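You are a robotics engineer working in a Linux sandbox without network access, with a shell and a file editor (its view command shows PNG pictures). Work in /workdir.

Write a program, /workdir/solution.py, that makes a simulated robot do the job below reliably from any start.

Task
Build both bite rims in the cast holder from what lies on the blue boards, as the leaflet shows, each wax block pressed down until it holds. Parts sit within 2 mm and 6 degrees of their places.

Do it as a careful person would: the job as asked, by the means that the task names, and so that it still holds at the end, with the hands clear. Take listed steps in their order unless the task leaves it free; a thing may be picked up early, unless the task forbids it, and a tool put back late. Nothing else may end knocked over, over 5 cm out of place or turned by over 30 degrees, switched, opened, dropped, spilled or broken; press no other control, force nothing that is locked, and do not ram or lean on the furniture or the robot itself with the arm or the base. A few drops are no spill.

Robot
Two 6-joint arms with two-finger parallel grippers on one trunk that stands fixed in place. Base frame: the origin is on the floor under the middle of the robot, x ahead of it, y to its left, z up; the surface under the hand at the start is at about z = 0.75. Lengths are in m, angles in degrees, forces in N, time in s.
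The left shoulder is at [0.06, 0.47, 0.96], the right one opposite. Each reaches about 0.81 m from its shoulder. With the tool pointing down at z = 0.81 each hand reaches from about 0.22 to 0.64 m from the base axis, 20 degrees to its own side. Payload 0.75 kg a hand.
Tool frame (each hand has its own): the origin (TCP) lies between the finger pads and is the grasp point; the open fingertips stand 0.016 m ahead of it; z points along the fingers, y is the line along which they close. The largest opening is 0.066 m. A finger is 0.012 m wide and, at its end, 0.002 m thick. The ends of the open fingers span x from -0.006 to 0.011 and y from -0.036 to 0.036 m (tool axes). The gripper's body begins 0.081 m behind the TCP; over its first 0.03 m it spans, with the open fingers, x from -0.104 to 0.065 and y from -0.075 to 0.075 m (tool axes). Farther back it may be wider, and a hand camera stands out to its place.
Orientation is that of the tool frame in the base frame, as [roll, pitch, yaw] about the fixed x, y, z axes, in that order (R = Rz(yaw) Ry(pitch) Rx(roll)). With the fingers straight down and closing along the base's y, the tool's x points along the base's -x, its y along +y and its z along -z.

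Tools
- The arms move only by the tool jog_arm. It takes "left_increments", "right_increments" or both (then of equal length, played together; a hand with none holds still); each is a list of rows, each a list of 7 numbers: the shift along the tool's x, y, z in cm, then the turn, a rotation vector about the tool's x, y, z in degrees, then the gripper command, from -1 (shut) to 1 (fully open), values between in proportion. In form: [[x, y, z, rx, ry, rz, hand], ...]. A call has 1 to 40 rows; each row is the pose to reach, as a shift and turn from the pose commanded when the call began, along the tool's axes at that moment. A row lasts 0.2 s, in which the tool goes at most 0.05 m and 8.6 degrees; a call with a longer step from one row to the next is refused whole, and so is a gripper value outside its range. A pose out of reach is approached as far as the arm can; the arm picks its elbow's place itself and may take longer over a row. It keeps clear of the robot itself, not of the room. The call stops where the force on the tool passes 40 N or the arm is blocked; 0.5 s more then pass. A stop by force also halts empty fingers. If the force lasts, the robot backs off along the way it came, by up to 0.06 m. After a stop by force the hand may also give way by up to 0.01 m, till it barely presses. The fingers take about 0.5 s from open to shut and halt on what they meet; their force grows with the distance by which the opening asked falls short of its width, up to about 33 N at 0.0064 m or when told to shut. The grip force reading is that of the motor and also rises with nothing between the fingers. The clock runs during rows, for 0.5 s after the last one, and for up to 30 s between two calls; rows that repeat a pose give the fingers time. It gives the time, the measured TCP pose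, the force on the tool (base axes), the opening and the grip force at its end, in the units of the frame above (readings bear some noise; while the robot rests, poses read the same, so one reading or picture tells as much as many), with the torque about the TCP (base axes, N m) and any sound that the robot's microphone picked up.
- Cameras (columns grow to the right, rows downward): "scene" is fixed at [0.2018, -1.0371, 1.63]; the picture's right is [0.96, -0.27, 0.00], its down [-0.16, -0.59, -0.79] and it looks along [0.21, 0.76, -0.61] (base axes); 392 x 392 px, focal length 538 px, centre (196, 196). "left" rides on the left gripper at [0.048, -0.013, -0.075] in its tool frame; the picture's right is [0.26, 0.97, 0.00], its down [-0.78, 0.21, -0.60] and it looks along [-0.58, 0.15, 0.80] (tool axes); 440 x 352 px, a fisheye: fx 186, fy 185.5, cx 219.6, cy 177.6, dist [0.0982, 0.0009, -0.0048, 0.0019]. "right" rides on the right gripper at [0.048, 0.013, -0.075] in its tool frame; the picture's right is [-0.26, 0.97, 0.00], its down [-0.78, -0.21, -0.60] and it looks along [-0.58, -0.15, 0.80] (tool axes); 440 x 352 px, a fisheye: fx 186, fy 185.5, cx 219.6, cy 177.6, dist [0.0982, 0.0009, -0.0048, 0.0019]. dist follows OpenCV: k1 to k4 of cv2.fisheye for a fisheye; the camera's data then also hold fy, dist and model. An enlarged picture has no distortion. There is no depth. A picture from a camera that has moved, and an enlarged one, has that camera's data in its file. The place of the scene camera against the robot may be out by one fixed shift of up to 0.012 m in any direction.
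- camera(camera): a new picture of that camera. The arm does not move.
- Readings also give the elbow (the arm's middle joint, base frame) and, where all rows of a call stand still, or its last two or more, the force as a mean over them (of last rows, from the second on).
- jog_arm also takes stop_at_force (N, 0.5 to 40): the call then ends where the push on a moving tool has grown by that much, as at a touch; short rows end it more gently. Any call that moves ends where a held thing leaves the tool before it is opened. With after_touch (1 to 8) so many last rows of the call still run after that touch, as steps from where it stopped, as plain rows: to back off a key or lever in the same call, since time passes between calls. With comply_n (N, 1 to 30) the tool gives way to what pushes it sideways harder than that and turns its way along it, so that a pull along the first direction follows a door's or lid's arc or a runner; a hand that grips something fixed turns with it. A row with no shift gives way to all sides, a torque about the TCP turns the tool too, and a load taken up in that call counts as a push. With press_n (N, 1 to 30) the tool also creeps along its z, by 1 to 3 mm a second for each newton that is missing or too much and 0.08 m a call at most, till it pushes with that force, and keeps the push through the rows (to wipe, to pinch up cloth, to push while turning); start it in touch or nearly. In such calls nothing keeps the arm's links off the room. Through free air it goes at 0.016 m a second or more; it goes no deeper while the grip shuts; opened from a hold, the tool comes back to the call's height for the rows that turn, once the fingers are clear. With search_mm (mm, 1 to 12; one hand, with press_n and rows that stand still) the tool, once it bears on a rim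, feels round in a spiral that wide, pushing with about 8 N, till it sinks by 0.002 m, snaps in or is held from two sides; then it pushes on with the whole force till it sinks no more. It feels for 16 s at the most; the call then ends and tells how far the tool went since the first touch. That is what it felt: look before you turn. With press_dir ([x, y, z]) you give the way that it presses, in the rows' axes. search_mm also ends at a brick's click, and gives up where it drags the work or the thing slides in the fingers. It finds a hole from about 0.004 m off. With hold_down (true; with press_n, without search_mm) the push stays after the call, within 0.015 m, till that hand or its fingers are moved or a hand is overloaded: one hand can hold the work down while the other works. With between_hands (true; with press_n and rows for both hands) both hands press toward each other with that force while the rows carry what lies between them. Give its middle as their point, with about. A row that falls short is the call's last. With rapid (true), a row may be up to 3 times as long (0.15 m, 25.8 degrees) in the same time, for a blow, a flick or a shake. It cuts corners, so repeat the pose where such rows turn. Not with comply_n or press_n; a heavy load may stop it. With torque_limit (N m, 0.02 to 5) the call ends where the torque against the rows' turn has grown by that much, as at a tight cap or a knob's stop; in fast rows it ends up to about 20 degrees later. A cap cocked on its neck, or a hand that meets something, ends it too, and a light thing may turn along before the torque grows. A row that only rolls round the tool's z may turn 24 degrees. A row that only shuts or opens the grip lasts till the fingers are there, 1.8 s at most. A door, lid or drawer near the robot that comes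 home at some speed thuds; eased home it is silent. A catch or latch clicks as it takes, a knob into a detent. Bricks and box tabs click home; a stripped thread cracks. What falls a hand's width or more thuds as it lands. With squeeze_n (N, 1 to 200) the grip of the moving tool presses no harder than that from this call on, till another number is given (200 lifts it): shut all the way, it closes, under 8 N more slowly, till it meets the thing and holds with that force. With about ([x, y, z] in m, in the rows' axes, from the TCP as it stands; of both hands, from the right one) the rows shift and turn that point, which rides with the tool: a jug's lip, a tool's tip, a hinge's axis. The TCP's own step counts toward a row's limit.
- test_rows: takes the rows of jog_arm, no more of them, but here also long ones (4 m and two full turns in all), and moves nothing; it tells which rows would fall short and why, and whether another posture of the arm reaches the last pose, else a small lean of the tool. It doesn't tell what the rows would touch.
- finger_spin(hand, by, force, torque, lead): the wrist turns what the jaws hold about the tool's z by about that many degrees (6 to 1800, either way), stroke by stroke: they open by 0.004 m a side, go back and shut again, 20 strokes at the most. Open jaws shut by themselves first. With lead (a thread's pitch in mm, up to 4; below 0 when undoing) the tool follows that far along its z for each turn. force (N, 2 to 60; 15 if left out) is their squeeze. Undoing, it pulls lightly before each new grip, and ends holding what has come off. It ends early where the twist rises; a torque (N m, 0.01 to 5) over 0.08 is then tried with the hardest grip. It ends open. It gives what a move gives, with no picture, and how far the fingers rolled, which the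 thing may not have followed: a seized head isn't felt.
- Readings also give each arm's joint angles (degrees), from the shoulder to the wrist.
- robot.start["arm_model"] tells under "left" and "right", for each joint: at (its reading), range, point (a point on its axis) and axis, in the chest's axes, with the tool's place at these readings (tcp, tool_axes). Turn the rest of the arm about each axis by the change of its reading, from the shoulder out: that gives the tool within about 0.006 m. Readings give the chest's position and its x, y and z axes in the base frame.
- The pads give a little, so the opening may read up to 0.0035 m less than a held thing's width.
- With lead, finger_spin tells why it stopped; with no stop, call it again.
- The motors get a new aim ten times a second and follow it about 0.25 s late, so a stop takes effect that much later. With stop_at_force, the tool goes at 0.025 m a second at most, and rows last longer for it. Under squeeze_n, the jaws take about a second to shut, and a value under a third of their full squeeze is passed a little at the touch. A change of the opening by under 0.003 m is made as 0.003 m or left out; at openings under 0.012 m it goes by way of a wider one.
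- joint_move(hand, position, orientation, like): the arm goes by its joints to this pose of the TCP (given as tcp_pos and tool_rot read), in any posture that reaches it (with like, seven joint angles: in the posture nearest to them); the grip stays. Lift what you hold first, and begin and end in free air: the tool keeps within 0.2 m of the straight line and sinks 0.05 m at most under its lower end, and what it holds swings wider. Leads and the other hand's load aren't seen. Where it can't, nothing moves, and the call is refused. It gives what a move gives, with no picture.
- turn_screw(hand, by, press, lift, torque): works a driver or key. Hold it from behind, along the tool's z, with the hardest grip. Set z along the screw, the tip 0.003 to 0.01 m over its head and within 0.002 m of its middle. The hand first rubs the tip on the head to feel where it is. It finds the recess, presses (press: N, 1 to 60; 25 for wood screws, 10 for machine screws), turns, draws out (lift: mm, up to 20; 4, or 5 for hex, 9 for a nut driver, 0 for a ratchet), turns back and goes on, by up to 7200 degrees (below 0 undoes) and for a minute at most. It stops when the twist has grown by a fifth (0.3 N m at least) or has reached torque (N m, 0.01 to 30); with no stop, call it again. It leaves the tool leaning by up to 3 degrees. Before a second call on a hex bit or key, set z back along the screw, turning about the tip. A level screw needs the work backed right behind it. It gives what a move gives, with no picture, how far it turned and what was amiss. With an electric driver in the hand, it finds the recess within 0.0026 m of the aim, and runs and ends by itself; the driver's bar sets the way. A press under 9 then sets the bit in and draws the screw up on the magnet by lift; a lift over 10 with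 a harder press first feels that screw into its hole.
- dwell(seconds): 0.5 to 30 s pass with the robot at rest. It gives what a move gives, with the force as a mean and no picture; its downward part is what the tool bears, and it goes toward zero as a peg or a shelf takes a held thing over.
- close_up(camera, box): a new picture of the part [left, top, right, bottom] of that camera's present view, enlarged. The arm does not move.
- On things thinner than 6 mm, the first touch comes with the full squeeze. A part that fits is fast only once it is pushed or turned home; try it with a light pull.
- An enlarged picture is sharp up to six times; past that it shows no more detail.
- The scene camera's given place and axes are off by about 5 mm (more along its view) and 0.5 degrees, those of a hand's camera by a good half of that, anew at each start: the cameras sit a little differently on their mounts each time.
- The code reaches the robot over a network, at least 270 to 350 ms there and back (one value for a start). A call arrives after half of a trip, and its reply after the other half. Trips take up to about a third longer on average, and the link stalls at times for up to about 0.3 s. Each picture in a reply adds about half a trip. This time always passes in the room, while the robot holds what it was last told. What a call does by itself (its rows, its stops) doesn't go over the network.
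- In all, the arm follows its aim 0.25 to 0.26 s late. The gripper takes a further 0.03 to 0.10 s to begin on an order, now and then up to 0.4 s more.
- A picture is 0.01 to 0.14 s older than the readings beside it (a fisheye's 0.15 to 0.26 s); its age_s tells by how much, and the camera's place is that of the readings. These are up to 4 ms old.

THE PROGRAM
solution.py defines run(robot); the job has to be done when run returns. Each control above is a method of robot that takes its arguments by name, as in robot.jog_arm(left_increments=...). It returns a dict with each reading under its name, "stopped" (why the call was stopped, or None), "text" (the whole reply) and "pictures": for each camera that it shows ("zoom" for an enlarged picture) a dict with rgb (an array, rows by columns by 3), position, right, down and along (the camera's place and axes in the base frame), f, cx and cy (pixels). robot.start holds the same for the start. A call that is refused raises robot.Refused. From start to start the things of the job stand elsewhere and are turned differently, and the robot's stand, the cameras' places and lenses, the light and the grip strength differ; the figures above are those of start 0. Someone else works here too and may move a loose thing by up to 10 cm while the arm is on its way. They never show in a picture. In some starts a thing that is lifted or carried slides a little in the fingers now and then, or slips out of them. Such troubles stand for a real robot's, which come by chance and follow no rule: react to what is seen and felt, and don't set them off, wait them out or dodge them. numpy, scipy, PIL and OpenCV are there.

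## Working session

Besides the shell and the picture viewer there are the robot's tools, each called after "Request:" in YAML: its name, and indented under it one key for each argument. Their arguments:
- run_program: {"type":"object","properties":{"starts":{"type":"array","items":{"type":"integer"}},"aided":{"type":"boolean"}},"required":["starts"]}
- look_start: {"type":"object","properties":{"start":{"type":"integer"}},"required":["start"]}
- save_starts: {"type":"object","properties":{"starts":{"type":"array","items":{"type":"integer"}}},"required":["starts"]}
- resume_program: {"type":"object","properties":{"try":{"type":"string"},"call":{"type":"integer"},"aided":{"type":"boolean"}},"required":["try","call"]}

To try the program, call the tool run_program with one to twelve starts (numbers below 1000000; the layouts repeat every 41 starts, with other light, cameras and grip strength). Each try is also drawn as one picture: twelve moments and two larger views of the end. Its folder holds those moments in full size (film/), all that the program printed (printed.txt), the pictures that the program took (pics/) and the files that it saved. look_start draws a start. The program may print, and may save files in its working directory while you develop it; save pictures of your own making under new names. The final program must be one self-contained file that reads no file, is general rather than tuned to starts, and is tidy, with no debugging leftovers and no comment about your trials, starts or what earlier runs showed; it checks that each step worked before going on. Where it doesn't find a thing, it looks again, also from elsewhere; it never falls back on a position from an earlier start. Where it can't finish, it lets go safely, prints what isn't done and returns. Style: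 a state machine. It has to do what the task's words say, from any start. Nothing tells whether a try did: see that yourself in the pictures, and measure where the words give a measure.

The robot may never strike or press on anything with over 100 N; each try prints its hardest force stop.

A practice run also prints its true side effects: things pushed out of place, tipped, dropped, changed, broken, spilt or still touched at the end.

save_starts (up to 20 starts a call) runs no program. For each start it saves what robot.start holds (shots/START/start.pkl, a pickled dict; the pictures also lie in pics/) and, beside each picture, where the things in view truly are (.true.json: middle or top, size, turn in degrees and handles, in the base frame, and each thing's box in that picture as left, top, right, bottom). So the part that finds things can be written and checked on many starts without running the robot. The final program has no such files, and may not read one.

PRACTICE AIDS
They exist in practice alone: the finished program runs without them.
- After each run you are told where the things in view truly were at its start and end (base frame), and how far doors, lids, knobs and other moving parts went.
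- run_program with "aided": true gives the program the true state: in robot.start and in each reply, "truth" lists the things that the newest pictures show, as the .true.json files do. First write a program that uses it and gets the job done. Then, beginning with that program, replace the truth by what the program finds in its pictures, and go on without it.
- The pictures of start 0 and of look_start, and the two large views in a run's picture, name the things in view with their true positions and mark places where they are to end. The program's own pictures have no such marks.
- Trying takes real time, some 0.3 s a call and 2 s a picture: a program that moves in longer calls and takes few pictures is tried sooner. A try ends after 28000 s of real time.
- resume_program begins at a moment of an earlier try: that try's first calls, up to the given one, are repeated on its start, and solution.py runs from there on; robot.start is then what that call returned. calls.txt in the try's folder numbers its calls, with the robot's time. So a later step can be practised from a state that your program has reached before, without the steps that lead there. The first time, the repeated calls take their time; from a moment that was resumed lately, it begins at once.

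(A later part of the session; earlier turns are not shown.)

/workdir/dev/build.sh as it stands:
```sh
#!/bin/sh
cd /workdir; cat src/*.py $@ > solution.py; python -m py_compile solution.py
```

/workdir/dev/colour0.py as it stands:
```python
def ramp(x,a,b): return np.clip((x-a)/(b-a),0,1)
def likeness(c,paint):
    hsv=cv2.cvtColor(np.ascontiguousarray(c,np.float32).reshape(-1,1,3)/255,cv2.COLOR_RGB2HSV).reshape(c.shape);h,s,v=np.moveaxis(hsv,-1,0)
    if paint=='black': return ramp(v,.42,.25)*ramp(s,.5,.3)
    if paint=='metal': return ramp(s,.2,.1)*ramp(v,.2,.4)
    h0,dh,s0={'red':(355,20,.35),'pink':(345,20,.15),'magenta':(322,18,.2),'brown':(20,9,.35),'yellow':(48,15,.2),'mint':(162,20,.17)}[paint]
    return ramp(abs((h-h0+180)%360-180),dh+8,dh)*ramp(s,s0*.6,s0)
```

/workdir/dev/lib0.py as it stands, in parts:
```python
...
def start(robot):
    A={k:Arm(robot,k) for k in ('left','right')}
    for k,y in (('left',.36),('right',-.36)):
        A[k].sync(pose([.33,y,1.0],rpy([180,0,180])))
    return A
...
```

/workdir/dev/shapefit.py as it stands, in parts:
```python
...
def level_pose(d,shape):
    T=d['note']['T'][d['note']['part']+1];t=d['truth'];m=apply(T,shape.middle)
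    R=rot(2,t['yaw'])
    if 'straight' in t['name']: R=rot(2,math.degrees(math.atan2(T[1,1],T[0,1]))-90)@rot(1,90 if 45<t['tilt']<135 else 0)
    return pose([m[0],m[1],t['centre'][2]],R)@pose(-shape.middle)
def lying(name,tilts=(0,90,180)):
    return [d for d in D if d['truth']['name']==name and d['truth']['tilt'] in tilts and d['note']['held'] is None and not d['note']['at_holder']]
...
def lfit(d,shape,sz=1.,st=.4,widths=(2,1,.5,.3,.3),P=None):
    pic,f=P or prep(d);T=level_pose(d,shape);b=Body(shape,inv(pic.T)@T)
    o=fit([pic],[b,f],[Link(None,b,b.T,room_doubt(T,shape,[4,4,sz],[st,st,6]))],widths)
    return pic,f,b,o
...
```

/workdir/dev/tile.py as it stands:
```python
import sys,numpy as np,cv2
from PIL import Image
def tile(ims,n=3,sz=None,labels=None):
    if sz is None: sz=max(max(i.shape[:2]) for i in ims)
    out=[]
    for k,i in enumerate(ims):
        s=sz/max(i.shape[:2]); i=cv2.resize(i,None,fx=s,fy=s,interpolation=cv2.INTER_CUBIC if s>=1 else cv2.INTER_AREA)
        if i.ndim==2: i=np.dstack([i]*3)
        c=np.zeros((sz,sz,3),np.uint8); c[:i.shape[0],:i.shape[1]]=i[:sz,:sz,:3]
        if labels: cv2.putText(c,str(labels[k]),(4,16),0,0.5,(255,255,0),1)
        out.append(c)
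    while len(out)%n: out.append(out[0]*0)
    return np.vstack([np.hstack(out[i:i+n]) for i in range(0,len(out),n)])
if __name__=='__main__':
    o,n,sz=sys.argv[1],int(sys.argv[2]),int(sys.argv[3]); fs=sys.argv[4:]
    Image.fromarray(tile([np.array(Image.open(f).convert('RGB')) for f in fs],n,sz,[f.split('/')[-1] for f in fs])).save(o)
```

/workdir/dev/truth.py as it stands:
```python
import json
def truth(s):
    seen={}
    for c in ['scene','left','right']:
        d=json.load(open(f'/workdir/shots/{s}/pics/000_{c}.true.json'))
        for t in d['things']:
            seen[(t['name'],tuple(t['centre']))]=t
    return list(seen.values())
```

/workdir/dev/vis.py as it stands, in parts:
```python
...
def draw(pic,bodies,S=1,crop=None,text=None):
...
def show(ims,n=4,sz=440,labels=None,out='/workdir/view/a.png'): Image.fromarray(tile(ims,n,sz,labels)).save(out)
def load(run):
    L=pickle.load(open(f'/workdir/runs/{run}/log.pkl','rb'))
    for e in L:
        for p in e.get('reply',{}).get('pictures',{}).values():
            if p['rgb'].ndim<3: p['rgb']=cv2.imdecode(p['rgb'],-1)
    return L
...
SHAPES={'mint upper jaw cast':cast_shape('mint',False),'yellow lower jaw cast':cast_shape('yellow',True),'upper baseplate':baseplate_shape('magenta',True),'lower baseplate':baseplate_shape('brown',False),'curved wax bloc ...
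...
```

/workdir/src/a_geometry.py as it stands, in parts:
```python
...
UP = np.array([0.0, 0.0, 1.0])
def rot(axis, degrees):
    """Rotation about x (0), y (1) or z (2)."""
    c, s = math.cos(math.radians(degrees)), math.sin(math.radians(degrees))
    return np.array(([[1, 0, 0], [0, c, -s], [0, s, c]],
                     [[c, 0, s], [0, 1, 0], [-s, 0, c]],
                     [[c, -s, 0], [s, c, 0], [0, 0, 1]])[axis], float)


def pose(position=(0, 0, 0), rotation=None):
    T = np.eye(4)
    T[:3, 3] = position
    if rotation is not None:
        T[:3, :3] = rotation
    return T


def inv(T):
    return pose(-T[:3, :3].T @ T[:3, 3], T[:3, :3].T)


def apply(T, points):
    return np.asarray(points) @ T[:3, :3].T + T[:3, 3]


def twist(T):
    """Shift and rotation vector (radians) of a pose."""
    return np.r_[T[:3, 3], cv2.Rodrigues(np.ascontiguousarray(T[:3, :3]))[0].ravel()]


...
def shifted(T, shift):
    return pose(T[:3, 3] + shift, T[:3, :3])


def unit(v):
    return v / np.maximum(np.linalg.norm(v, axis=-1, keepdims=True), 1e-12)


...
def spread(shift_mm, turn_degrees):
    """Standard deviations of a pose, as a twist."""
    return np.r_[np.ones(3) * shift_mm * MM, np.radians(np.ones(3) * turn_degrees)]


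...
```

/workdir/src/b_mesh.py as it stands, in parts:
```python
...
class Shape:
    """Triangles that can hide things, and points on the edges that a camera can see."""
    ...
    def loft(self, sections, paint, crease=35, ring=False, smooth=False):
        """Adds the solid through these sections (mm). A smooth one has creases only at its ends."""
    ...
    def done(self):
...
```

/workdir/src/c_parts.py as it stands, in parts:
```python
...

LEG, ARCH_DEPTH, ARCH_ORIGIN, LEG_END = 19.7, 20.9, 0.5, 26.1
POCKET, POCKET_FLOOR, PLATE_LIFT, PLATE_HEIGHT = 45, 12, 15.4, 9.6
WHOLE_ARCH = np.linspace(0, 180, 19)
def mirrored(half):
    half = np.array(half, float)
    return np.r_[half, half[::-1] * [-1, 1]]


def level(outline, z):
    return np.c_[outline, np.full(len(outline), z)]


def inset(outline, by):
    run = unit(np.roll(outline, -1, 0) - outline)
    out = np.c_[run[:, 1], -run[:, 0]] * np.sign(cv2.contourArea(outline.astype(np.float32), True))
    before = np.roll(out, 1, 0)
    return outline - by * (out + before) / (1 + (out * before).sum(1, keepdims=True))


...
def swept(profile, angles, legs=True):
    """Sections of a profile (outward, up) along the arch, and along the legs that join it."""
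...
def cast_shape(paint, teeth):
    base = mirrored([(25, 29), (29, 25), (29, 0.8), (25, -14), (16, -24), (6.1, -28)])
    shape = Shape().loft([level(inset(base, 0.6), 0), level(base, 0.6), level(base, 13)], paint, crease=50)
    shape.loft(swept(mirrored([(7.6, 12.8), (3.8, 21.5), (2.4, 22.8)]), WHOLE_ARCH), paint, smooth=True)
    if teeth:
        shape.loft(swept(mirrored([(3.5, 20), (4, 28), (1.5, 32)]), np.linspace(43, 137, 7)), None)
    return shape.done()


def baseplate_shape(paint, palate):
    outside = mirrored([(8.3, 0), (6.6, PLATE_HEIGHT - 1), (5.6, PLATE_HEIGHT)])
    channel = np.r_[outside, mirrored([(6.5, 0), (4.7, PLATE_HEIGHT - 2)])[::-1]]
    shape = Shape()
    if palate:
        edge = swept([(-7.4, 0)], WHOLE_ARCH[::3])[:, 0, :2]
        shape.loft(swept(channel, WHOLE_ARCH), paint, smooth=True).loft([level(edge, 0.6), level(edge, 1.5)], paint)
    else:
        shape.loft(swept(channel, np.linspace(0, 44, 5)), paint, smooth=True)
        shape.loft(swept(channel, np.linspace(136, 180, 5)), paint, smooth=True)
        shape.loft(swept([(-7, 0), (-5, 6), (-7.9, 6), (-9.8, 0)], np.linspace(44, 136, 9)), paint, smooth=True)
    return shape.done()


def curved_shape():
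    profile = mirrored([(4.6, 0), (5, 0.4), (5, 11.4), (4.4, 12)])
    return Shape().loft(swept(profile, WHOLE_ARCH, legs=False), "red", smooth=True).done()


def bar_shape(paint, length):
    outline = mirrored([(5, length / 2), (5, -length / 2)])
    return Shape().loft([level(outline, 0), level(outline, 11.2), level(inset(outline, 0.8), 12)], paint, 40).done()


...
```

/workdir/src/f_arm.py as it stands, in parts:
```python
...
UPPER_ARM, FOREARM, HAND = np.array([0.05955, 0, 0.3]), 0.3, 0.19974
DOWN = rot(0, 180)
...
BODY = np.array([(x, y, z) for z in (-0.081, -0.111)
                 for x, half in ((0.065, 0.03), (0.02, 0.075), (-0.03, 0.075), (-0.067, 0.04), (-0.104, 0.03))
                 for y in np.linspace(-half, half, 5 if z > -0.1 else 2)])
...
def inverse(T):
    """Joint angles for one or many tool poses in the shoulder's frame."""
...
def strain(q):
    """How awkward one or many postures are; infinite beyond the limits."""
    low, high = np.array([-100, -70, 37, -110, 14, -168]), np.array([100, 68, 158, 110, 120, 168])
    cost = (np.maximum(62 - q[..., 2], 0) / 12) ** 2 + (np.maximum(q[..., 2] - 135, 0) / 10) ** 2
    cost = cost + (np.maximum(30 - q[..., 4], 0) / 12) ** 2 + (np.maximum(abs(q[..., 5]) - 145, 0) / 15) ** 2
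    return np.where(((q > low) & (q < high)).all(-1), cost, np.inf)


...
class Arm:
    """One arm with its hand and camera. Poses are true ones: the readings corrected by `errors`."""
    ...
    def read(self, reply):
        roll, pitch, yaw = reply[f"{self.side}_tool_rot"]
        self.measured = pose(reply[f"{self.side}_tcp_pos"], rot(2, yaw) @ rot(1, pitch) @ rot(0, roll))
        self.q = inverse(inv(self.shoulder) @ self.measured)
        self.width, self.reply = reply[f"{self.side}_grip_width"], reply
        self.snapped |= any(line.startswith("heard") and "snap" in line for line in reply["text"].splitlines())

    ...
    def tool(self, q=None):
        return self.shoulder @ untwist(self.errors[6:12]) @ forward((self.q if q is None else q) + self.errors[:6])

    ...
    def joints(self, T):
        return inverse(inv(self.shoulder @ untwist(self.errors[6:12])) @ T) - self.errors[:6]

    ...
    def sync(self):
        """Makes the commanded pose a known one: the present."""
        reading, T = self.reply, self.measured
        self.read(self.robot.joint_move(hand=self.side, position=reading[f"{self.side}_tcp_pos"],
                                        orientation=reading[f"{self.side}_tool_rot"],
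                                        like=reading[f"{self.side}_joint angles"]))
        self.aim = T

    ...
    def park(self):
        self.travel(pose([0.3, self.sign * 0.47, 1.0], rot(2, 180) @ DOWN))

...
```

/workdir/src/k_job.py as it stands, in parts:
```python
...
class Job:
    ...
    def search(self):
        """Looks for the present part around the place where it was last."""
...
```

```bash
cd /workdir; grep -n -E "red block|pink block" runs/015_start2/trace.txt | head -30; echo; grep -n -E "red block|pink block" runs/015_start10/trace.txt | head -30; cd dev; python - <<'E'
from vis import *
from truth import truth
for s in range(20):
    tr=truth(s)
    for t in tr:
        if t.get('tilt',0)>3 and any(k in t['name'] for k in('wax block','baseplate','jaw cast')):
            b=min([b for b in tr if 'rim board' in b['name']],key=lambda b:np.linalg.norm(np.array(b['centre'])-t['centre']))
            print(s,t['name'],np.array(t['centre'])*1e3,t['yaw'],t['tilt'],'on board',(np.array(t['centre'])-b['centre'])@rot(2,b['yaw'])*1e3,'yaw rel',t['yaw']-b['yaw'])
E
```

```text
5: 108  200   found first red block [ 480.8  363.3  757.8] 0.54@590,-410 0.51@591,-410 0.71@480,363 0.69@480,363 0.61@419,443
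6: 108  200   found second red block [ 419.0  443.7  759.2] 0.54@590,-410 0.51@591,-410 0.71@480,363 0.69@480,363 0.61@419,443
9: 108  200   found first pink block [ 377.5 -235.1  759.3] 0.49@475,-170 0.59@377,-235 0.38@380,-237
10: 108  200   found second pink block [ 475.3 -170.7  763.1] 0.49@475,-170 0.59@377,-235 0.38@380,-237
49: 176  341   hold first red block left w 10 lean -7 q [ -10.6   30.2  106.6   -9.6   37.4 -119.5]
51: 178  351   hold first red block left w 24 lean -7 q [-13.9  30.1 108.1  -0.7  34.4 140.0]
53: 181  364   hold first red block left w 24 lean -36 q [-26.1  29.3 122.5  81.8  27.6  51.7]
62: 196  397 done set_down first red block [ 497.5  431.0  752.6]
63: 196  397   hold first red block left w 24 lean -35 q [-15.0  53.8  68.6  19.7  87.0  38.3]
65: 198  406   hold first red block left w 24 lean 50 q [ -16.8   63.7   54.7   26.4  103.9 -144.9]
67: 200  416   hold first red block left w 24 lean -36 q [ 12.5  32.9 114.0 -66.7  38.2 -57.3]
76: 216  460 done set_down first red block [ 379.9  307.8  762.2]
77: 216  460   hold first red block left w 10 lean -7 q [ -21.8   21.3  122.6  -13.0   33.5 -133.3]
79: 219  473   hold first red block left w 24 lean 52 q [ -8.5  49.6  86.4 -31.1  90.0 150.9]
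89: 237  523 done set_down first red block [ 309.0  381.4  760.4]
90: 237  523   hold first red block left w 24 lean -38 q [-48.1  22.6 139.4  54.6  46.6  19.2]
92: 240  535   hold first red block left w 24 lean -41 q [-47.2  26.2 134.2  48.4  52.4  29.9]
94: 242  540   hold first red block left w 24 lean 56 q [ -53.2   36.3  127.9   50.3   67.8 -154.5]
98: 247  556 done recover first red block [ 311.9  385.5  762.0]
99: 250  564 done search first red block [ 310.6  382.9  761.6]
100: 250  564   hold first red block left w 10 lean 0 q [ -8.7  15.3 135.3 -22.4  36.6  40.4]
102: 252  569   hold first red block left w 24 lean -19 q [  0.9  15.7 141.1 -48.9  33.1 -16.1]
104: 254  577   hold first red block left w 24 lean -36 q [ 10.5  25.4 132.9 -49.7  51.9  -4.7]
110: 271  608   XX grasp the fingers have not closed on the first red block  
112: 274  614 done recover first red block [ 309.9  380.1  759.6]
113: 277  620 done search first red block [ 322.4  359.9  762.6]
114: 277  620   hold first red block left w 10 lean -5 q [-13.4  19.5 127.5 -18.4  44.1  30.7]
116: 279  626   hold first red block left w 24 lean -11 q [-10.8  14.3 138.7 -34.2  27.0 -42.3]
118: 281  635   hold first red block left w 24 lean -35 q [  3.4  25.5 128.5 -46.1  52.4 -17.8]
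130: 309  692 done set_down first red block [285.5 -26.8 755.4]

5: 117  218   found first red block [ 377.1   19.3  759.1] 0.73@375,17 0.70@374,18 0.74@377,19 0.49@342,58 0.71@376,19 0.69@376,19 0.60@485,260
6: 117  218   found second red block [ 485.4  260.9  763.7] 0.73@375,17 0.70@374,18 0.74@377,19 0.49@342,58 0.71@376,19 0.69@376,19 0.60@485,260
9: 117  218   found first pink block [ 342.6   57.7  758.0] 0.64@341,55 0.65@339,56 0.32@316,-352 0.40@312,-357 0.73@342,57 0.72@342,58
10: 117  218   found second pink block [ 312.4 -357.8  765.8] 0.64@341,55 0.65@339,56 0.32@316,-352 0.40@312,-357 0.73@342,57 0.72@342,58
99: 282  573   hold first red block left w 10 lean -16 q [-60.1  46.6  75.5  18.0  50.0 110.7]
115: 314  637 done release first red block [ 493.5   56.3  792.8]
116: 314  637   hold second red block left w 10 lean -33 q [-16.1  31.9 110.8 -60.4  28.0 -79.9]
129: 350  719   XX press the second red block does not take hold  
130: 351  721 done recover second red block [ 497.1   17.2  793.4]
137: 368  748   XX press the second red block does not take hold  
138: 369  750 done recover second red block [ 497.6   17.3  794.4]
145: 389  781   XX press the second red block does not take hold  
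147: 390  783 done recover second red block [ 497.7   17.7  792.7]
151: 397  796 done set_down second red block [381.6 -75.6 754.9]
152: 397  796   hold second red block right w 10 lean -29 q [ 64.2  46.8  81.0 -39.1  57.9 -68.4]
167: 425  856 done release second red block [ 498.1   17.2  792.7]
196: 475  966   hold first pink block right w 10 lean -22 q [  68.5   51.8   67.5  -24.7   46.6 -128.5]
208: 494  999 done release first pink block [500.2 -34.7 793.0]
209: 494  999   hold second pink block right w 10 lean -12 q [  13.9   15.9  134.3   19.6   36.4   19.1]
211: 497 1012   hold second pink block right w 29 lean -31 q [ 36.6  31.2 114.0 -19.3  63.7 -18.3]
221: 514 1051 done set_down second pink block [ 356.5 -196.7  764.2]
222: 514 1051   hold second pink block right w 10 lean -17 q [43.1 39.0 90.1 -2.7 67.8 10.1]
233: 536 1095   XX press the second pink block does not take hold  
234: 537 1097 done recover second pink block [503.5 -73.3 793.4]
239: 549 1116   XX press the second pink block does not take hold  
240: 550 1118 done recover second pink block [504.3 -73.1 792.5]
245: 562 1137   XX press the second pink block does not take hold  
247: 563 1139 done recover second pink block [502.8 -74.3 792.6]
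252: 572 1163 done set_down second pink block [ 330.9 -459.7  756.9]
253: 572 1163   hold second pink block right w 10 lean -16 q [ -7.4  19.3 131.3  15.9  40.7  33.9]
0 mint upper jaw cast [518. 297. 766.] 4.0 8 on board [-115.93  105.34   12.  ] yaw rel 90.0
1 curved wax block [475. 155. 762.] 41.0 21 on board [104.35  65.4    8.  ] yaw rel 129.0
2 mint upper jaw cast [298. 507. 765.] 153.0 8 on board [-131.11  -52.3    11.  ] yaw rel 244.0
2 straight pink wax block [ 380. -234.  755.] 93.0 90 on board [112.68 -48.17   1.  ] yaw rel 186.0
3 mint upper jaw cast [496. 319. 767.] 54.0 11 on board [-109.73   98.1    13.  ] yaw rel 145.0
5 mint upper jaw cast [530. 397. 768.] 92.0 13 on board [-108.56   71.83   14.  ] yaw rel 180.0
5 lower baseplate [ 434. -280.  759.] -115.0 8 on board [121.6  -42.27   5.  ] yaw rel -27.0
6 lower baseplate [ 335. -125.  762.] -173.0 16 on board [-103.03  -78.5     8.  ] yaw rel -80.0
6 curved wax block [511. 343. 761.] -180.0 22 on board [-95.5  101.71   7.  ] yaw rel -95.0
7 mint upper jaw cast [305. 455. 769.] -49.0 11 on board [-105.  -10.   15.] yaw rel 41.0
7 yellow lower jaw cast [276. 226. 771.] -175.0 10 on board [124. -39.  17.] yaw rel -85.0
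7 curved wax block [213. 374. 762.] 80.0 20 on board [ -24. -102.    8.] yaw rel 170.0
8 mint upper jaw cast [519. 361. 767.] -71.0 11 on board [-111.  104.   13.] yaw rel 19.0
9 yellow lower jaw cast [ 331. -107.  773.] 19.0 11 on board [ -91.26 -100.61   19.  ] yaw rel 110.0
9 lower baseplate [ 393. -305.  761.] -167.0 13 on board [105.63 -35.16   7.  ] yaw rel -76.0
9 straight red wax block [310. 208. 760.] 100.0 22 on board [  92. -105.    6.] yaw rel 190.0
10 straight pink wax block [ 316. -357.  755.] -122.0 90 on board [110. -89.   1.] yaw rel -32.0
11 lower baseplate [372. -40. 761.] -166.0 13 on board [-109.  -19.    7.] yaw rel -76.0
11 straight pink wax block [ 490. -140.  762.] -88.0 28 on board [-9. 99.  8.] yaw rel 2.0
12 lower baseplate [ 422. -321.  759.] -154.0 7 on board [121.8  -71.07   5.  ] yaw rel -53.0
13 yellow lower jaw cast [467. -50. 773.] -168.0 13 on board [-63.54 100.28  19.  ] yaw rel -80.0
13 lower baseplate [ 397. -224.  761.] -21.0 12 on board [107.91  24.25   7.  ] yaw rel 67.0
16 yellow lower jaw cast [ 301. -108.  770.] 162.0 8 on board [-130.81  -69.29   16.  ] yaw rel 253.0
16 lower baseplate [ 485. -264.  759.] -153.0 8 on board [ 21.95 117.4    5.  ] yaw rel -62.0
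16 curved wax block [418. 153. 763.] 59.0 17 on board [97. 53.  9.] yaw rel 149.0
17 mint upper jaw cast [415. 137. 766.] 92.0 9 on board [120.7  -18.11  12.  ] yaw rel 181.0
18 yellow lower jaw cast [ 369. -356.  774.] 178.0 13 on board [ 98.88 -91.12  20.  ] yaw rel 264.0
19 lower baseplate [ 457. -361.  762.] 126.0 12 on board [102.31  -0.87   8.  ] yaw rel 220.0
```

```bash
cd /workdir; cat > dev/exp9.py <<'E'

import pickle as _pk
def run(robot):
    arms=[Arm(robot,s) for s in('left','right')];rng=np.random.default_rng(int(robot.start['left_tcp_pos'][0]*1e4));out=[]
    for a in arms: a.sync();a.park()
    while len(out)<330:
        a=arms[len(out)%2]
        T=pose([rng.uniform(.17,.36),a.sign*rng.uniform(-.1,.62),rng.uniform(.765,.80)],rot(2,rng.uniform(0,360))@rot(1,rng.uniform(-56,56))@DOWN)
        B=apply(T,BODY)
        if B[:,2].min()<.755 or B[:,0].min()>.25 and T[0,3]-HAND*T[0,2]>.27: continue
        line=[shifted(T,h*UP) for h in np.linspace(.15,0,11)]
        if not all(np.isfinite(strain(a.joints(U))) for U in line): continue
        poses=[a.tool(q) for q in np.linspace(a.q,a.joints(line[0]),13)[1:-1]]+line
        rows=[(twist(inv(a.aim)@U)/spread(10,1)).tolist()+[1.0] for U in poses]
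        try: r=robot.test_rows(**{a.side+'_increments':rows});out.append((a.side,poses,r['text']))
        except robot.Refused as x: out.append((a.side,poses,'refused '+str(x)))
    _pk.dump(out,open('tests.pkl','wb'))
    for o in out[:6]: print(o[2][:300])
E
sh dev/build.sh dev/exp9.py
```

```text
(no output)
```

Request:
run_program:
  starts: [1,2,3,4]

```text
start 1: the program ran to its end; ended at 134 s after 334 calls; force stops 0; side effects: none; picture: runs/016_start1/film.png
truly, at the start (base frame, m): twin cast holder middle [0.524, 0.006, 0.758], turned 148.0 degrees; mint upper jaw cast middle [0.362, 0.286, 0.769], turned 99.0 degrees; upper baseplate middle [0.362, 0.404, 0.755], turned 12.0 degrees; yellow lower jaw cast middle [0.369, -0.26, 0.774], turned 21.0 degrees; lower baseplate middle [0.487, -0.303, 0.763], turned -118.0 degrees; curved wax block middle [0.475, 0.155, 0.762], turned 41.0 degrees; straight red wax block middle [0.445, 0.402, 0.756], turned 80.0 degrees; straight red wax block middle [0.31, 0.006, 0.756], turned 178.0 degrees; straight pink wax block middle [0.495, -0.105, 0.756], turned -80.0 degrees; straight pink wax block middle [0.374, 0.126, 0.756], turned 68.0 degrees; right bite rim board middle [0.409, -0.238, 0.754], turned -91.0 degrees; left bite rim board middle [0.406, 0.257, 0.754], turned -88.0 degrees; brass flame snuffer middle [0.577, 0.192, 0.756], turned -100.0 degrees
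truly, at the end (base frame, m): twin cast holder middle [0.524, 0.006, 0.758], turned 148.0 degrees; mint upper jaw cast middle [0.362, 0.286, 0.769], turned 99.0 degrees; upper baseplate middle [0.362, 0.404, 0.755], turned 12.0 degrees; yellow lower jaw cast middle [0.369, -0.26, 0.774], turned 21.0 degrees; lower baseplate middle [0.487, -0.303, 0.763], turned -118.0 degrees; curved wax block middle [0.475, 0.155, 0.762], turned 41.0 degrees; straight red wax block middle [0.445, 0.402, 0.756], turned 80.0 degrees; straight red wax block middle [0.31, 0.006, 0.756], turned 178.0 degrees; straight pink wax block middle [0.495, -0.105, 0.756], turned -80.0 degrees; straight pink wax block middle [0.374, 0.126, 0.756], turned 68.0 degrees; left bite rim board middle [0.406, 0.257, 0.754], turned -88.0 degrees; right bite rim board middle [0.409, -0.238, 0.754], turned -91.0 degrees; kitchen scale tare button middle [0.594, 0.475, 0.769], slid to -0.0 (shut 0.0, open 0.002); green mixing bowl middle [0.63, 0.36, 0.788], turned -90.0 degrees; mint cast with wax rim middle [0.633, -0.537, 0.766], turned -88.0 degrees; cream note middle [0.735, -0.528, 1.012], turned -90.0 degrees
truly, parts that move: kitchen scale tare button slides from 0 (shut) to 2 (open) mm: -0 at the start, -0 to -0 on the way, -0 at the end
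every row is in reach
right hand would fall short: row 20, 21, 22 (row 20: the arm would meet the robot's body; short by 0.018 m and 0.0 degrees; no clear posture reaches the last pose from here)
left hand would fall short: row 11, 12, 13, 14, 15, 16, 17, 18, 19, 20, 21, 22 (row 11: joint 6 at its end (1 is at the shoulder); short by 0.008 m and 58.0 degrees; no clear posture reaches the last pose from here)
every row is in reach
left hand would fall short: row 11, 12, 13, 14, 15, 16, 17, 18, 19, 20, 21, 22 (row 11: joint 6 at its end (1 is at the shoulder); short by 0.005 m and 35.0 degrees; another posture of the arm reaches the last pose)
right hand would fall short: row 17, 18, 19, 20, 21, 22 (row 17: the arm would meet the robot's body; short by 0.009 m and 0.0 degrees; no clear posture reaches the last pose from here)

start 2: the program ran to its end; ended at 123 s after 334 calls; force stops 0; side effects: none; picture: runs/016_start2/film.png
truly, at the start (base frame, m): twin cast holder middle [0.406, 0.12, 0.758], turned -63.0 degrees; mint upper jaw cast middle [0.298, 0.507, 0.765], turned 153.0 degrees; upper baseplate middle [0.382, 0.377, 0.763], turned 89.0 degrees; yellow lower jaw cast middle [0.279, 0.186, 0.766], turned -89.0 degrees; lower baseplate middle [0.348, -0.083, 0.763], turned -31.0 degrees; curved wax block middle [0.282, 0.302, 0.764], turned -25.0 degrees; straight red wax block middle [0.419, 0.445, 0.764], turned -69.0 degrees; straight red wax block middle [0.482, 0.363, 0.756], turned -157.0 degrees; straight pink wax block middle [0.38, -0.234, 0.755], turned 93.0 degrees; straight pink wax block middle [0.474, -0.171, 0.764], turned 58.0 degrees; right bite rim board middle [0.434, -0.124, 0.754], turned -93.0 degrees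; brass flame snuffer middle [0.527, 0.292, 0.756], turned -100.0 degrees; left bite rim board middle [0.348, 0.375, 0.754], turned -91.0 degrees; plaster mixing spatula middle [0.633, 0.341, 0.755], turned -28.0 degrees; green mixing bowl middle [0.58, 0.46, 0.788], turned -90.0 degrees; kitchen scale tare button middle [0.544, 0.575, 0.769], slid to -0.0 (shut 0.0, open 0.002)
truly, at the end (base frame, m): twin cast holder middle [0.406, 0.12, 0.758], turned -63.0 degrees; mint upper jaw cast middle [0.298, 0.507, 0.765], turned 153.0 degrees; upper baseplate middle [0.382, 0.377, 0.763], turned 89.0 degrees; yellow lower jaw cast middle [0.279, 0.186, 0.766], turned -89.0 degrees; lower baseplate middle [0.348, -0.083, 0.763], turned -31.0 degrees; curved wax block middle [0.282, 0.302, 0.764], turned -25.0 degrees; straight red wax block middle [0.419, 0.445, 0.764], turned -69.0 degrees; straight red wax block middle [0.482, 0.363, 0.756], turned -157.0 degrees; straight pink wax block middle [0.38, -0.234, 0.755], turned 93.0 degrees; straight pink wax block middle [0.474, -0.171, 0.764], turned 58.0 degrees; left bite rim board middle [0.348, 0.375, 0.754], turned -91.0 degrees; kitchen scale tare button middle [0.544, 0.575, 0.769], slid to -0.0 (shut 0.0, open 0.002); green mixing bowl middle [0.58, 0.46, 0.788], turned -90.0 degrees; mint cast with wax rim middle [0.583, -0.438, 0.766], turned -88.0 degrees; brass flame snuffer middle [0.527, 0.292, 0.756], turned -100.0 degrees; steel wax spatula middle [0.577, -0.576, 0.754], turned 94.0 degrees
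truly, parts that move: kitchen scale tare button slides from 0 (shut) to 2 (open) mm: -0 at the start, -0 to -0 on the way, -0 at the end
left hand would fall short: row 19, 20, 21, 22 (row 19: the arm would meet the robot's body; short by 0.013 m and 0.0 degrees; no clear posture reaches the last pose from here)
every row is in reach
every row is in reach
every row is in reach
every row is in reach
right hand would fall short: row 21, 22 (row 21: the arm would meet the robot's body; short by 0.01 m and 0.0 degrees; no clear posture reaches the last pose from here; it does with the tool turned by [-7.0, 13.0, -1.0] degrees about the base axes)

start 3: the program ran to its end; ended at 143 s after 334 calls; force stops 0; side effects: none; picture: runs/016_start3/film.png
truly, at the start (base frame, m): twin cast holder middle [0.522, -0.046, 0.758], turned -93.0 degrees; mint upper jaw cast middle [0.496, 0.319, 0.767], turned 54.0 degrees; upper baseplate middle [0.373, 0.392, 0.755], turned 63.0 degrees; yellow lower jaw cast middle [0.55, -0.271, 0.766], turned -134.0 degrees; lower baseplate middle [0.36, -0.342, 0.763], turned -10.0 degrees; curved wax block middle [0.425, -0.024, 0.756], turned -166.0 degrees; straight red wax block middle [0.41, 0.036, 0.756], turned 162.0 degrees; straight red wax block middle [0.337, 0.034, 0.756], turned 115.0 degrees; straight pink wax block middle [0.415, -0.084, 0.756], turned 127.0 degrees; straight pink wax block middle [0.358, -0.067, 0.756], turned -9.0 degrees; left bite rim board middle [0.396, 0.211, 0.754], turned -91.0 degrees; right bite rim board middle [0.411, -0.272, 0.754], turned -90.0 degrees; brass flame snuffer middle [0.577, 0.142, 0.756], turned -100.0 degrees; plaster mixing spatula middle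 [0.683, 0.191, 0.755], turned -28.0 degrees; green mixing bowl middle [0.63, 0.31, 0.788], turned -90.0 degrees
truly, at the end (base frame, m): twin cast holder middle [0.522, -0.046, 0.758], turned -93.0 degrees; mint upper jaw cast middle [0.496, 0.319, 0.767], turned 54.0 degrees; upper baseplate middle [0.373, 0.392, 0.755], turned 63.0 degrees; yellow lower jaw cast middle [0.55, -0.271, 0.766], turned -134.0 degrees; lower baseplate middle [0.36, -0.342, 0.763], turned -10.0 degrees; curved wax block middle [0.425, -0.024, 0.756], turned -166.0 degrees; straight red wax block middle [0.41, 0.036, 0.756], turned 162.0 degrees; straight red wax block middle [0.337, 0.034, 0.756], turned 115.0 degrees; straight pink wax block middle [0.415, -0.084, 0.756], turned 127.0 degrees; straight pink wax block middle [0.358, -0.067, 0.756], turned -9.0 degrees; right bite rim board middle [0.411, -0.272, 0.754], turned -90.0 degrees; left bite rim board middle [0.396, 0.211, 0.754], turned -91.0 degrees; kitchen scale tare button middle [0.594, 0.425, 0.769], slid to -0.0 (shut 0.0, open 0.002); mint cast with wax rim middle [0.632, -0.588, 0.766], turned -88.0 degrees; green mixing bowl middle [0.63, 0.31, 0.788], turned -90.0 degrees; beige note middle [0.743, -0.497, 1.012], turned -90.0 degrees
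truly, parts that move: kitchen scale tare button slides from 0 (shut) to 2 (open) mm: -0 at the start, -0 to -0 on the way, -0 at the end
every row is in reach
every row is in reach
every row is in reach
right hand would fall short: row 11, 12, 13, 14, 15, 16, 17, 18, 19, 20, 21, 22 (row 11: joint 6 at its end (1 is at the shoulder); short by 0.017 m and 75.0 degrees; no clear posture reaches the last pose from here)
every row is in reach
every row is in reach

start 4: the program ran to its end; ended at 146 s after 334 calls; force stops 0; side effects: none; picture: runs/016_start4/film.png
truly, at the start (base frame, m): twin cast holder middle [0.546, -0.086, 0.758], turned 1.0 degrees; mint upper jaw cast middle [0.423, 0.201, 0.769], turned 40.0 degrees; upper baseplate middle [0.442, 0.104, 0.763], turned -109.0 degrees; yellow lower jaw cast middle [0.49, -0.477, 0.766], turned 128.0 degrees; lower baseplate middle [0.551, -0.259, 0.755], turned -30.0 degrees; curved wax block middle [0.336, 0.314, 0.756], turned 150.0 degrees; straight red wax block middle [0.295, 0.26, 0.756], turned 59.0 degrees; straight red wax block middle [0.378, -0.047, 0.756], turned -5.0 degrees; straight pink wax block middle [0.368, -0.116, 0.756], turned 143.0 degrees; straight pink wax block middle [0.55, -0.323, 0.756], turned -29.0 degrees; left bite rim board middle [0.426, 0.149, 0.754], turned -94.0 degrees; right bite rim board middle [0.415, -0.3, 0.754], turned -90.0 degrees; brass flame snuffer middle [0.577, 0.092, 0.756], turned -100.0 degrees; green mixing bowl middle [0.63, 0.26, 0.788], turned -90.0 degrees; plaster mixing spatula middle [0.683, 0.141, 0.755], turned -28.0 degrees
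truly, at the end (base frame, m): twin cast holder middle [0.546, -0.086, 0.758], turned 1.0 degrees; mint upper jaw cast middle [0.423, 0.201, 0.769], turned 40.0 degrees; upper baseplate middle [0.442, 0.104, 0.763], turned -109.0 degrees; yellow lower jaw cast middle [0.49, -0.477, 0.766], turned 128.0 degrees; lower baseplate middle [0.551, -0.259, 0.755], turned -30.0 degrees; curved wax block middle [0.336, 0.314, 0.756], turned 150.0 degrees; straight red wax block middle [0.295, 0.26, 0.756], turned 59.0 degrees; straight red wax block middle [0.378, -0.047, 0.756], turned -5.0 degrees; straight pink wax block middle [0.368, -0.116, 0.756], turned 143.0 degrees; straight pink wax block middle [0.55, -0.323, 0.756], turned -29.0 degrees; right bite rim board middle [0.415, -0.3, 0.754], turned -90.0 degrees; left bite rim board middle [0.426, 0.149, 0.754], turned -94.0 degrees; mint cast with wax rim middle [0.632, -0.638, 0.766], turned -88.0 degrees; green mixing bowl middle [0.63, 0.26, 0.788], turned -90.0 degrees
left hand would fall short: row 11, 12, 13, 14, 15, 16, 17, 18, 19, 20, 21, 22 (row 11: joint 6 at its end (1 is at the shoulder); short by 0.011 m and 69.0 degrees; no clear posture reaches the last pose from here)
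every row is in reach
every row is in reach
every row is in reach
left hand would fall short: row 17, 18, 19, 20, 21, 22 (row 17: the arm would meet the robot's body; short by 0.006 m and 0.0 degrees; no clear posture reaches the last pose from here)
right hand would fall short: row 19, 20, 21, 22 (row 19: the arm would meet the robot's body; short by 0.008 m and 0.0 degrees; no clear posture reaches the last pose from here)
```

```bash
cd /workdir/dev; export OMP_NUM_THREADS=1; cat > body2.py <<'E'
from vis import *
import re
S=[];wr=[0,0]
for s in(1,2,3,4):
    for side,poses,text in pickle.load(open(f'../runs/016_start{s}/tests.pkl','rb')):
        m=re.search(r'\(row (\d+): ([^;]*)',text);k=int(m.group(1)) if m else 99
        M=np.diag([1,1 if side=='left' else -1,1,1.])
        if m and 'body' not in m.group(2):
            P0=pose([0.3,.47*M[1,1],1.0],rot(2,180)@DOWN);v=[twist(inv(P0)@T)[3:] for T in poses]
            wrap=k>1 and np.linalg.norm(v[k-1]-v[k-2])>3;wr[int(wrap)]+=1
            if not wrap: print(text[:200],inverse(inv(pose([.06,.47*M[1,1],.96]))@poses[k-1]))
        for i,T in enumerate(poses[:k]):
            if i>=11 and (i<k-1 or 'body' in m.group(2)): S.append((M@T@M,i==k-1))
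print('other failures without / with wrap',wr)
T=np.array([s[0] for s in S]);bad=np.array([s[1] for s in S]);print(len(T),bad.sum());np.savez('body2.npz',T=T,bad=bad)
E
python body2.py; python - <<'E'
from vis import *
for s in (1,2,3,4,5,7,10,11,14,16):
    L=pickle.load(open(f'/workdir/runs/015_start{s}/log.pkl','rb'))
    for n,e in enumerate(L):
        if e['call']=='jog_arm':
            r=np.array(list(e['kw'].values())[0]);j=np.linalg.norm(np.diff(r[:,3:6],axis=0),axis=1)
            if len(j) and j.max()>100: print(s,n,e.get('refused','')[:80],[l[:150] for l in e.get('reply',{}).get('text','').splitlines() if 'reach' in l])
E
```

```text
other failures without / with wrap [0, 121]
11835 458
1 11  []
1 28  []
1 271  []
2 14  []
2 28  []
2 179  []
2 199  []
2 217  []
2 220  []
2 238  []
3 11  []
3 26  []
3 160  []
3 220  []
3 224  []
3 236  []
3 264  []
3 279  []
3 302  []
3 320  []
3 349  []
3 366  []
3 415  []
3 438  []
3 455  []
3 481  []
3 499  []
3 526  []
3 543  []
4 11  []
4 15  []
4 25  []
4 38  []
4 42  []
4 52  []
4 322  []
4 325  []
4 421  []
4 524  []
4 574  []
4 577  []
4 579  []
4 603  []
4 613  []
4 636  []
4 682  []
4 790  []
5 11  []
5 106  []
5 118  []
5 159  []
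5 184  []
7 14  []
7 28  []
7 179  []
10 14  []
10 31  []
10 127  []
10 495  []
11 14  []
11 28  []
14 11  []
16 14  []
16 31  []
16 162  []
16 223  []
16 231  []
16 296  []
16 315  []
```

```bash
cd /workdir/dev; export OMP_NUM_THREADS=1; cat > body3.py <<'E'
from vis import *
from scipy.optimize import minimize
d=np.load('body2.npz');T,bad=d['T'],d['bad']
def pts(P): return np.swapaxes(T[:,:3,:3]@np.array(P).T+T[:,:3,3:],1,2)*1e3
groups=[pts(BODY[BODY[:,0]>-.05]),pts(BODY[BODY[:,0]<-.05]),pts([(0,.03,.016),(0,-.03,.016)]),pts([(0,0,-HAND)])]
def box(a,b): return np.hypot(np.maximum(a,0),np.maximum(b,0))+np.minimum(np.maximum(a,b),0)
def clear(p):
    out=[]
    for P,r in zip(groups,p[4:]):
        x,y,z=np.moveaxis(P,-1,0)
        out.append(np.minimum(box(x-p[0],z-p[1]),box(np.hypot(x-60,y-470)-p[2],z-p[3])).min(1)-r)
    return np.min(out,0)
def loss(p):
    c=clear(p);return (np.logaddexp(0,np.where(bad,c,-c)/3)*np.where(bad,3,1)).sum()+.01*p[4]**2
best=min((minimize(loss,p0,method='Powell',options=dict(xtol=.3,ftol=1e-3)) for p0 in([170,830,130,950,10,20,0,45],[190,800,120,1000,0,20,0,40],[150,880,100,900,10,20,0,45])),key=lambda r:r.fun)
p=best.x;print(p,best.fun);c=clear(p)
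print('bad',np.percentile(c[bad],[0,5,50,90,95,99,100]));print('good',np.percentile(c[~bad],[0,.1,1,2,5]))
for i in np.flatnonzero(bad)[np.argsort(-c[bad])[:12]]: print(c[i].round(),T[i,:3,3]*1e3,groups[3][i,0],inverse(inv(pose([.06,.47,.96]))@T[i]).round(),T[i,:3,0])
E
python body3.py
```

```text
[165.35 808.13  91.7  869.35  29.42  17.62  31.81  45.  ] 1495.4253934845553
bad [-32.46 -17.02  -7.05   5.42   8.89  14.21  20.7 ]
good [-43.2  -19.23  -4.47  -1.5    4.59]
21.0 [238.36  65.98 793.58] [217.66  88.66 990.95] [-68.  28. 105.   5.  39. -23.] [-0.67  0.73 -0.15]
16.0 [245.94  23.47 783.85] [230.9   78.38 975.3 ] [-66.  32. 101.  -5.  30.  12.] [-0.25  0.92 -0.29]
15.0 [212.47 179.62 792.82] [178.61 176.69 989.65] [-68.  16. 128.  17.  34. -87.] [-0.98 -0.09 -0.17]
15.0 [222.99 321.7  803.9 ] [173.2  299.23 996.03] [ -56.    0.  151.   33.   30. -109.] [-0.88 -0.4  -0.27]
14.0 [240.64 102.29 784.  ] [213.7  126.56 980.42] [-66.  25. 114.   8.  32. -30.] [-0.73  0.66 -0.18]
14.0 [231.55 264.71 802.55] [ 217.62  250.55 1001.3 ] [ -54.    8.  138.   10.   36. -108.] [-0.7  -0.71 -0.1 ]
14.0 [219.34 -45.31 800.22] [182.9  -30.97 996.08] [-76.  44.  74.  11.  56. -60.] [-0.91  0.36 -0.2 ]
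14.0 [211.6 229.6 822. ] [123.3  205.32 999.51] [-77.   9. 137.  42.  43.  55.] [0.86 0.24 0.46]
13.0 [239.52 272.91 789.87] [236.58 286.31 989.14] [-46.   8. 141.  -5.  27.  35.] [-0.21  0.97 -0.07]
13.0 [211.94  98.58 772.86] [192.54  97.31 971.66] [-70.  29. 110.   8.  41. 100.] [0.99 0.07 0.1 ]
13.0 [238.86 -12.76 783.12] [244.06   1.81 982.26] [ -69.   43.   79.   -4.   55. -137.] [-0.34 -0.94  0.08]
12.0 [219.45 265.77 796.42] [200.51 273.78 995.1 ] [-54.   5. 144.   7.  26. -38.] [-0.92  0.39 -0.1 ]
```

```bash
cd /workdir; cp -r src dev/src_v2; python - <<'E'
import re
p='/workdir/src/c_parts.py';s=open(p).read()
s=s.replace("19.7, 20.9, 0.5, 26.1","19.4, 20.6, 0.5, 26.1")
s=s.replace('''    profile = mirrored([(4.6, 0), (5, 0.4), (5, 11.4), (4.4, 12)])
    return Shape().loft(swept(profile, WHOLE_ARCH, legs=False), "red", smooth=True).done()''','''    profile = mirrored([(4.15, 0), (5.03, 1.5), (5.03, 11.1), (4.28, 12)])
    return Shape().loft(swept(profile, WHOLE_ARCH, legs=False), "red", crease=45).done()''')
s=s.replace('''    outline = mirrored([(5, length / 2), (5, -length / 2)])
    return Shape().loft([level(outline, 0), level(outline, 11.2), level(inset(outline, 0.8), 12)], paint, 40).done()''','''    outline = mirrored([(5.05, length / 2), (5.05, -length / 2)])
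    face = inset(outline, 0.8)
    return Shape().loft([level(face, 0), level(outline, 0.8), level(outline, 11.2), level(face, 12)], paint, 40).done()''')
s=s.replace("mirrored([(7.6, 12.8), (3.8, 21.5), (2.4, 22.8)])","mirrored([(8.8, 10), (3.8, 21.5), (2.4, 22.8)])")
s=s.replace("mirrored([(8.3, 0), (6.6, PLATE_HEIGHT - 1), (5.6, PLATE_HEIGHT)])","mirrored([(8.6, 0), (6.8, PLATE_HEIGHT - 1), (5.8, PLATE_HEIGHT)])")
open(p,'w').write(s)
E
cd dev; export OMP_NUM_THREADS=1; cat > four.py <<'E'
from shapefit import *
ims=[];lab=[]
for name in sys.argv[1:]:
    ds=lying(name)
    def obl(d): 
        T=level_pose(d,SHAPES[name]);return math.degrees(math.acos(unit(d['camera'][:3,3]-T[:3,3])[2]))
    ds.sort(key=obl);print(name,len(ds));ds=[ds[int(i)] for i in np.linspace(0,len(ds)-1,3)]
    for d in ds:
        pic,f,b,o=lfit(d,SHAPES[name],1.5,.5);ims.append(draw(pic,[b,f],2,crop=True));lab.append('%s %d obl %.0f %.2f'%(d['run'][4:],d['n'],obl(d),b.score))
show(ims,3,600,lab)
E
python four.py 'upper baseplate' 'lower baseplate'
```

```text
upper baseplate 30
lower baseplate 7
```

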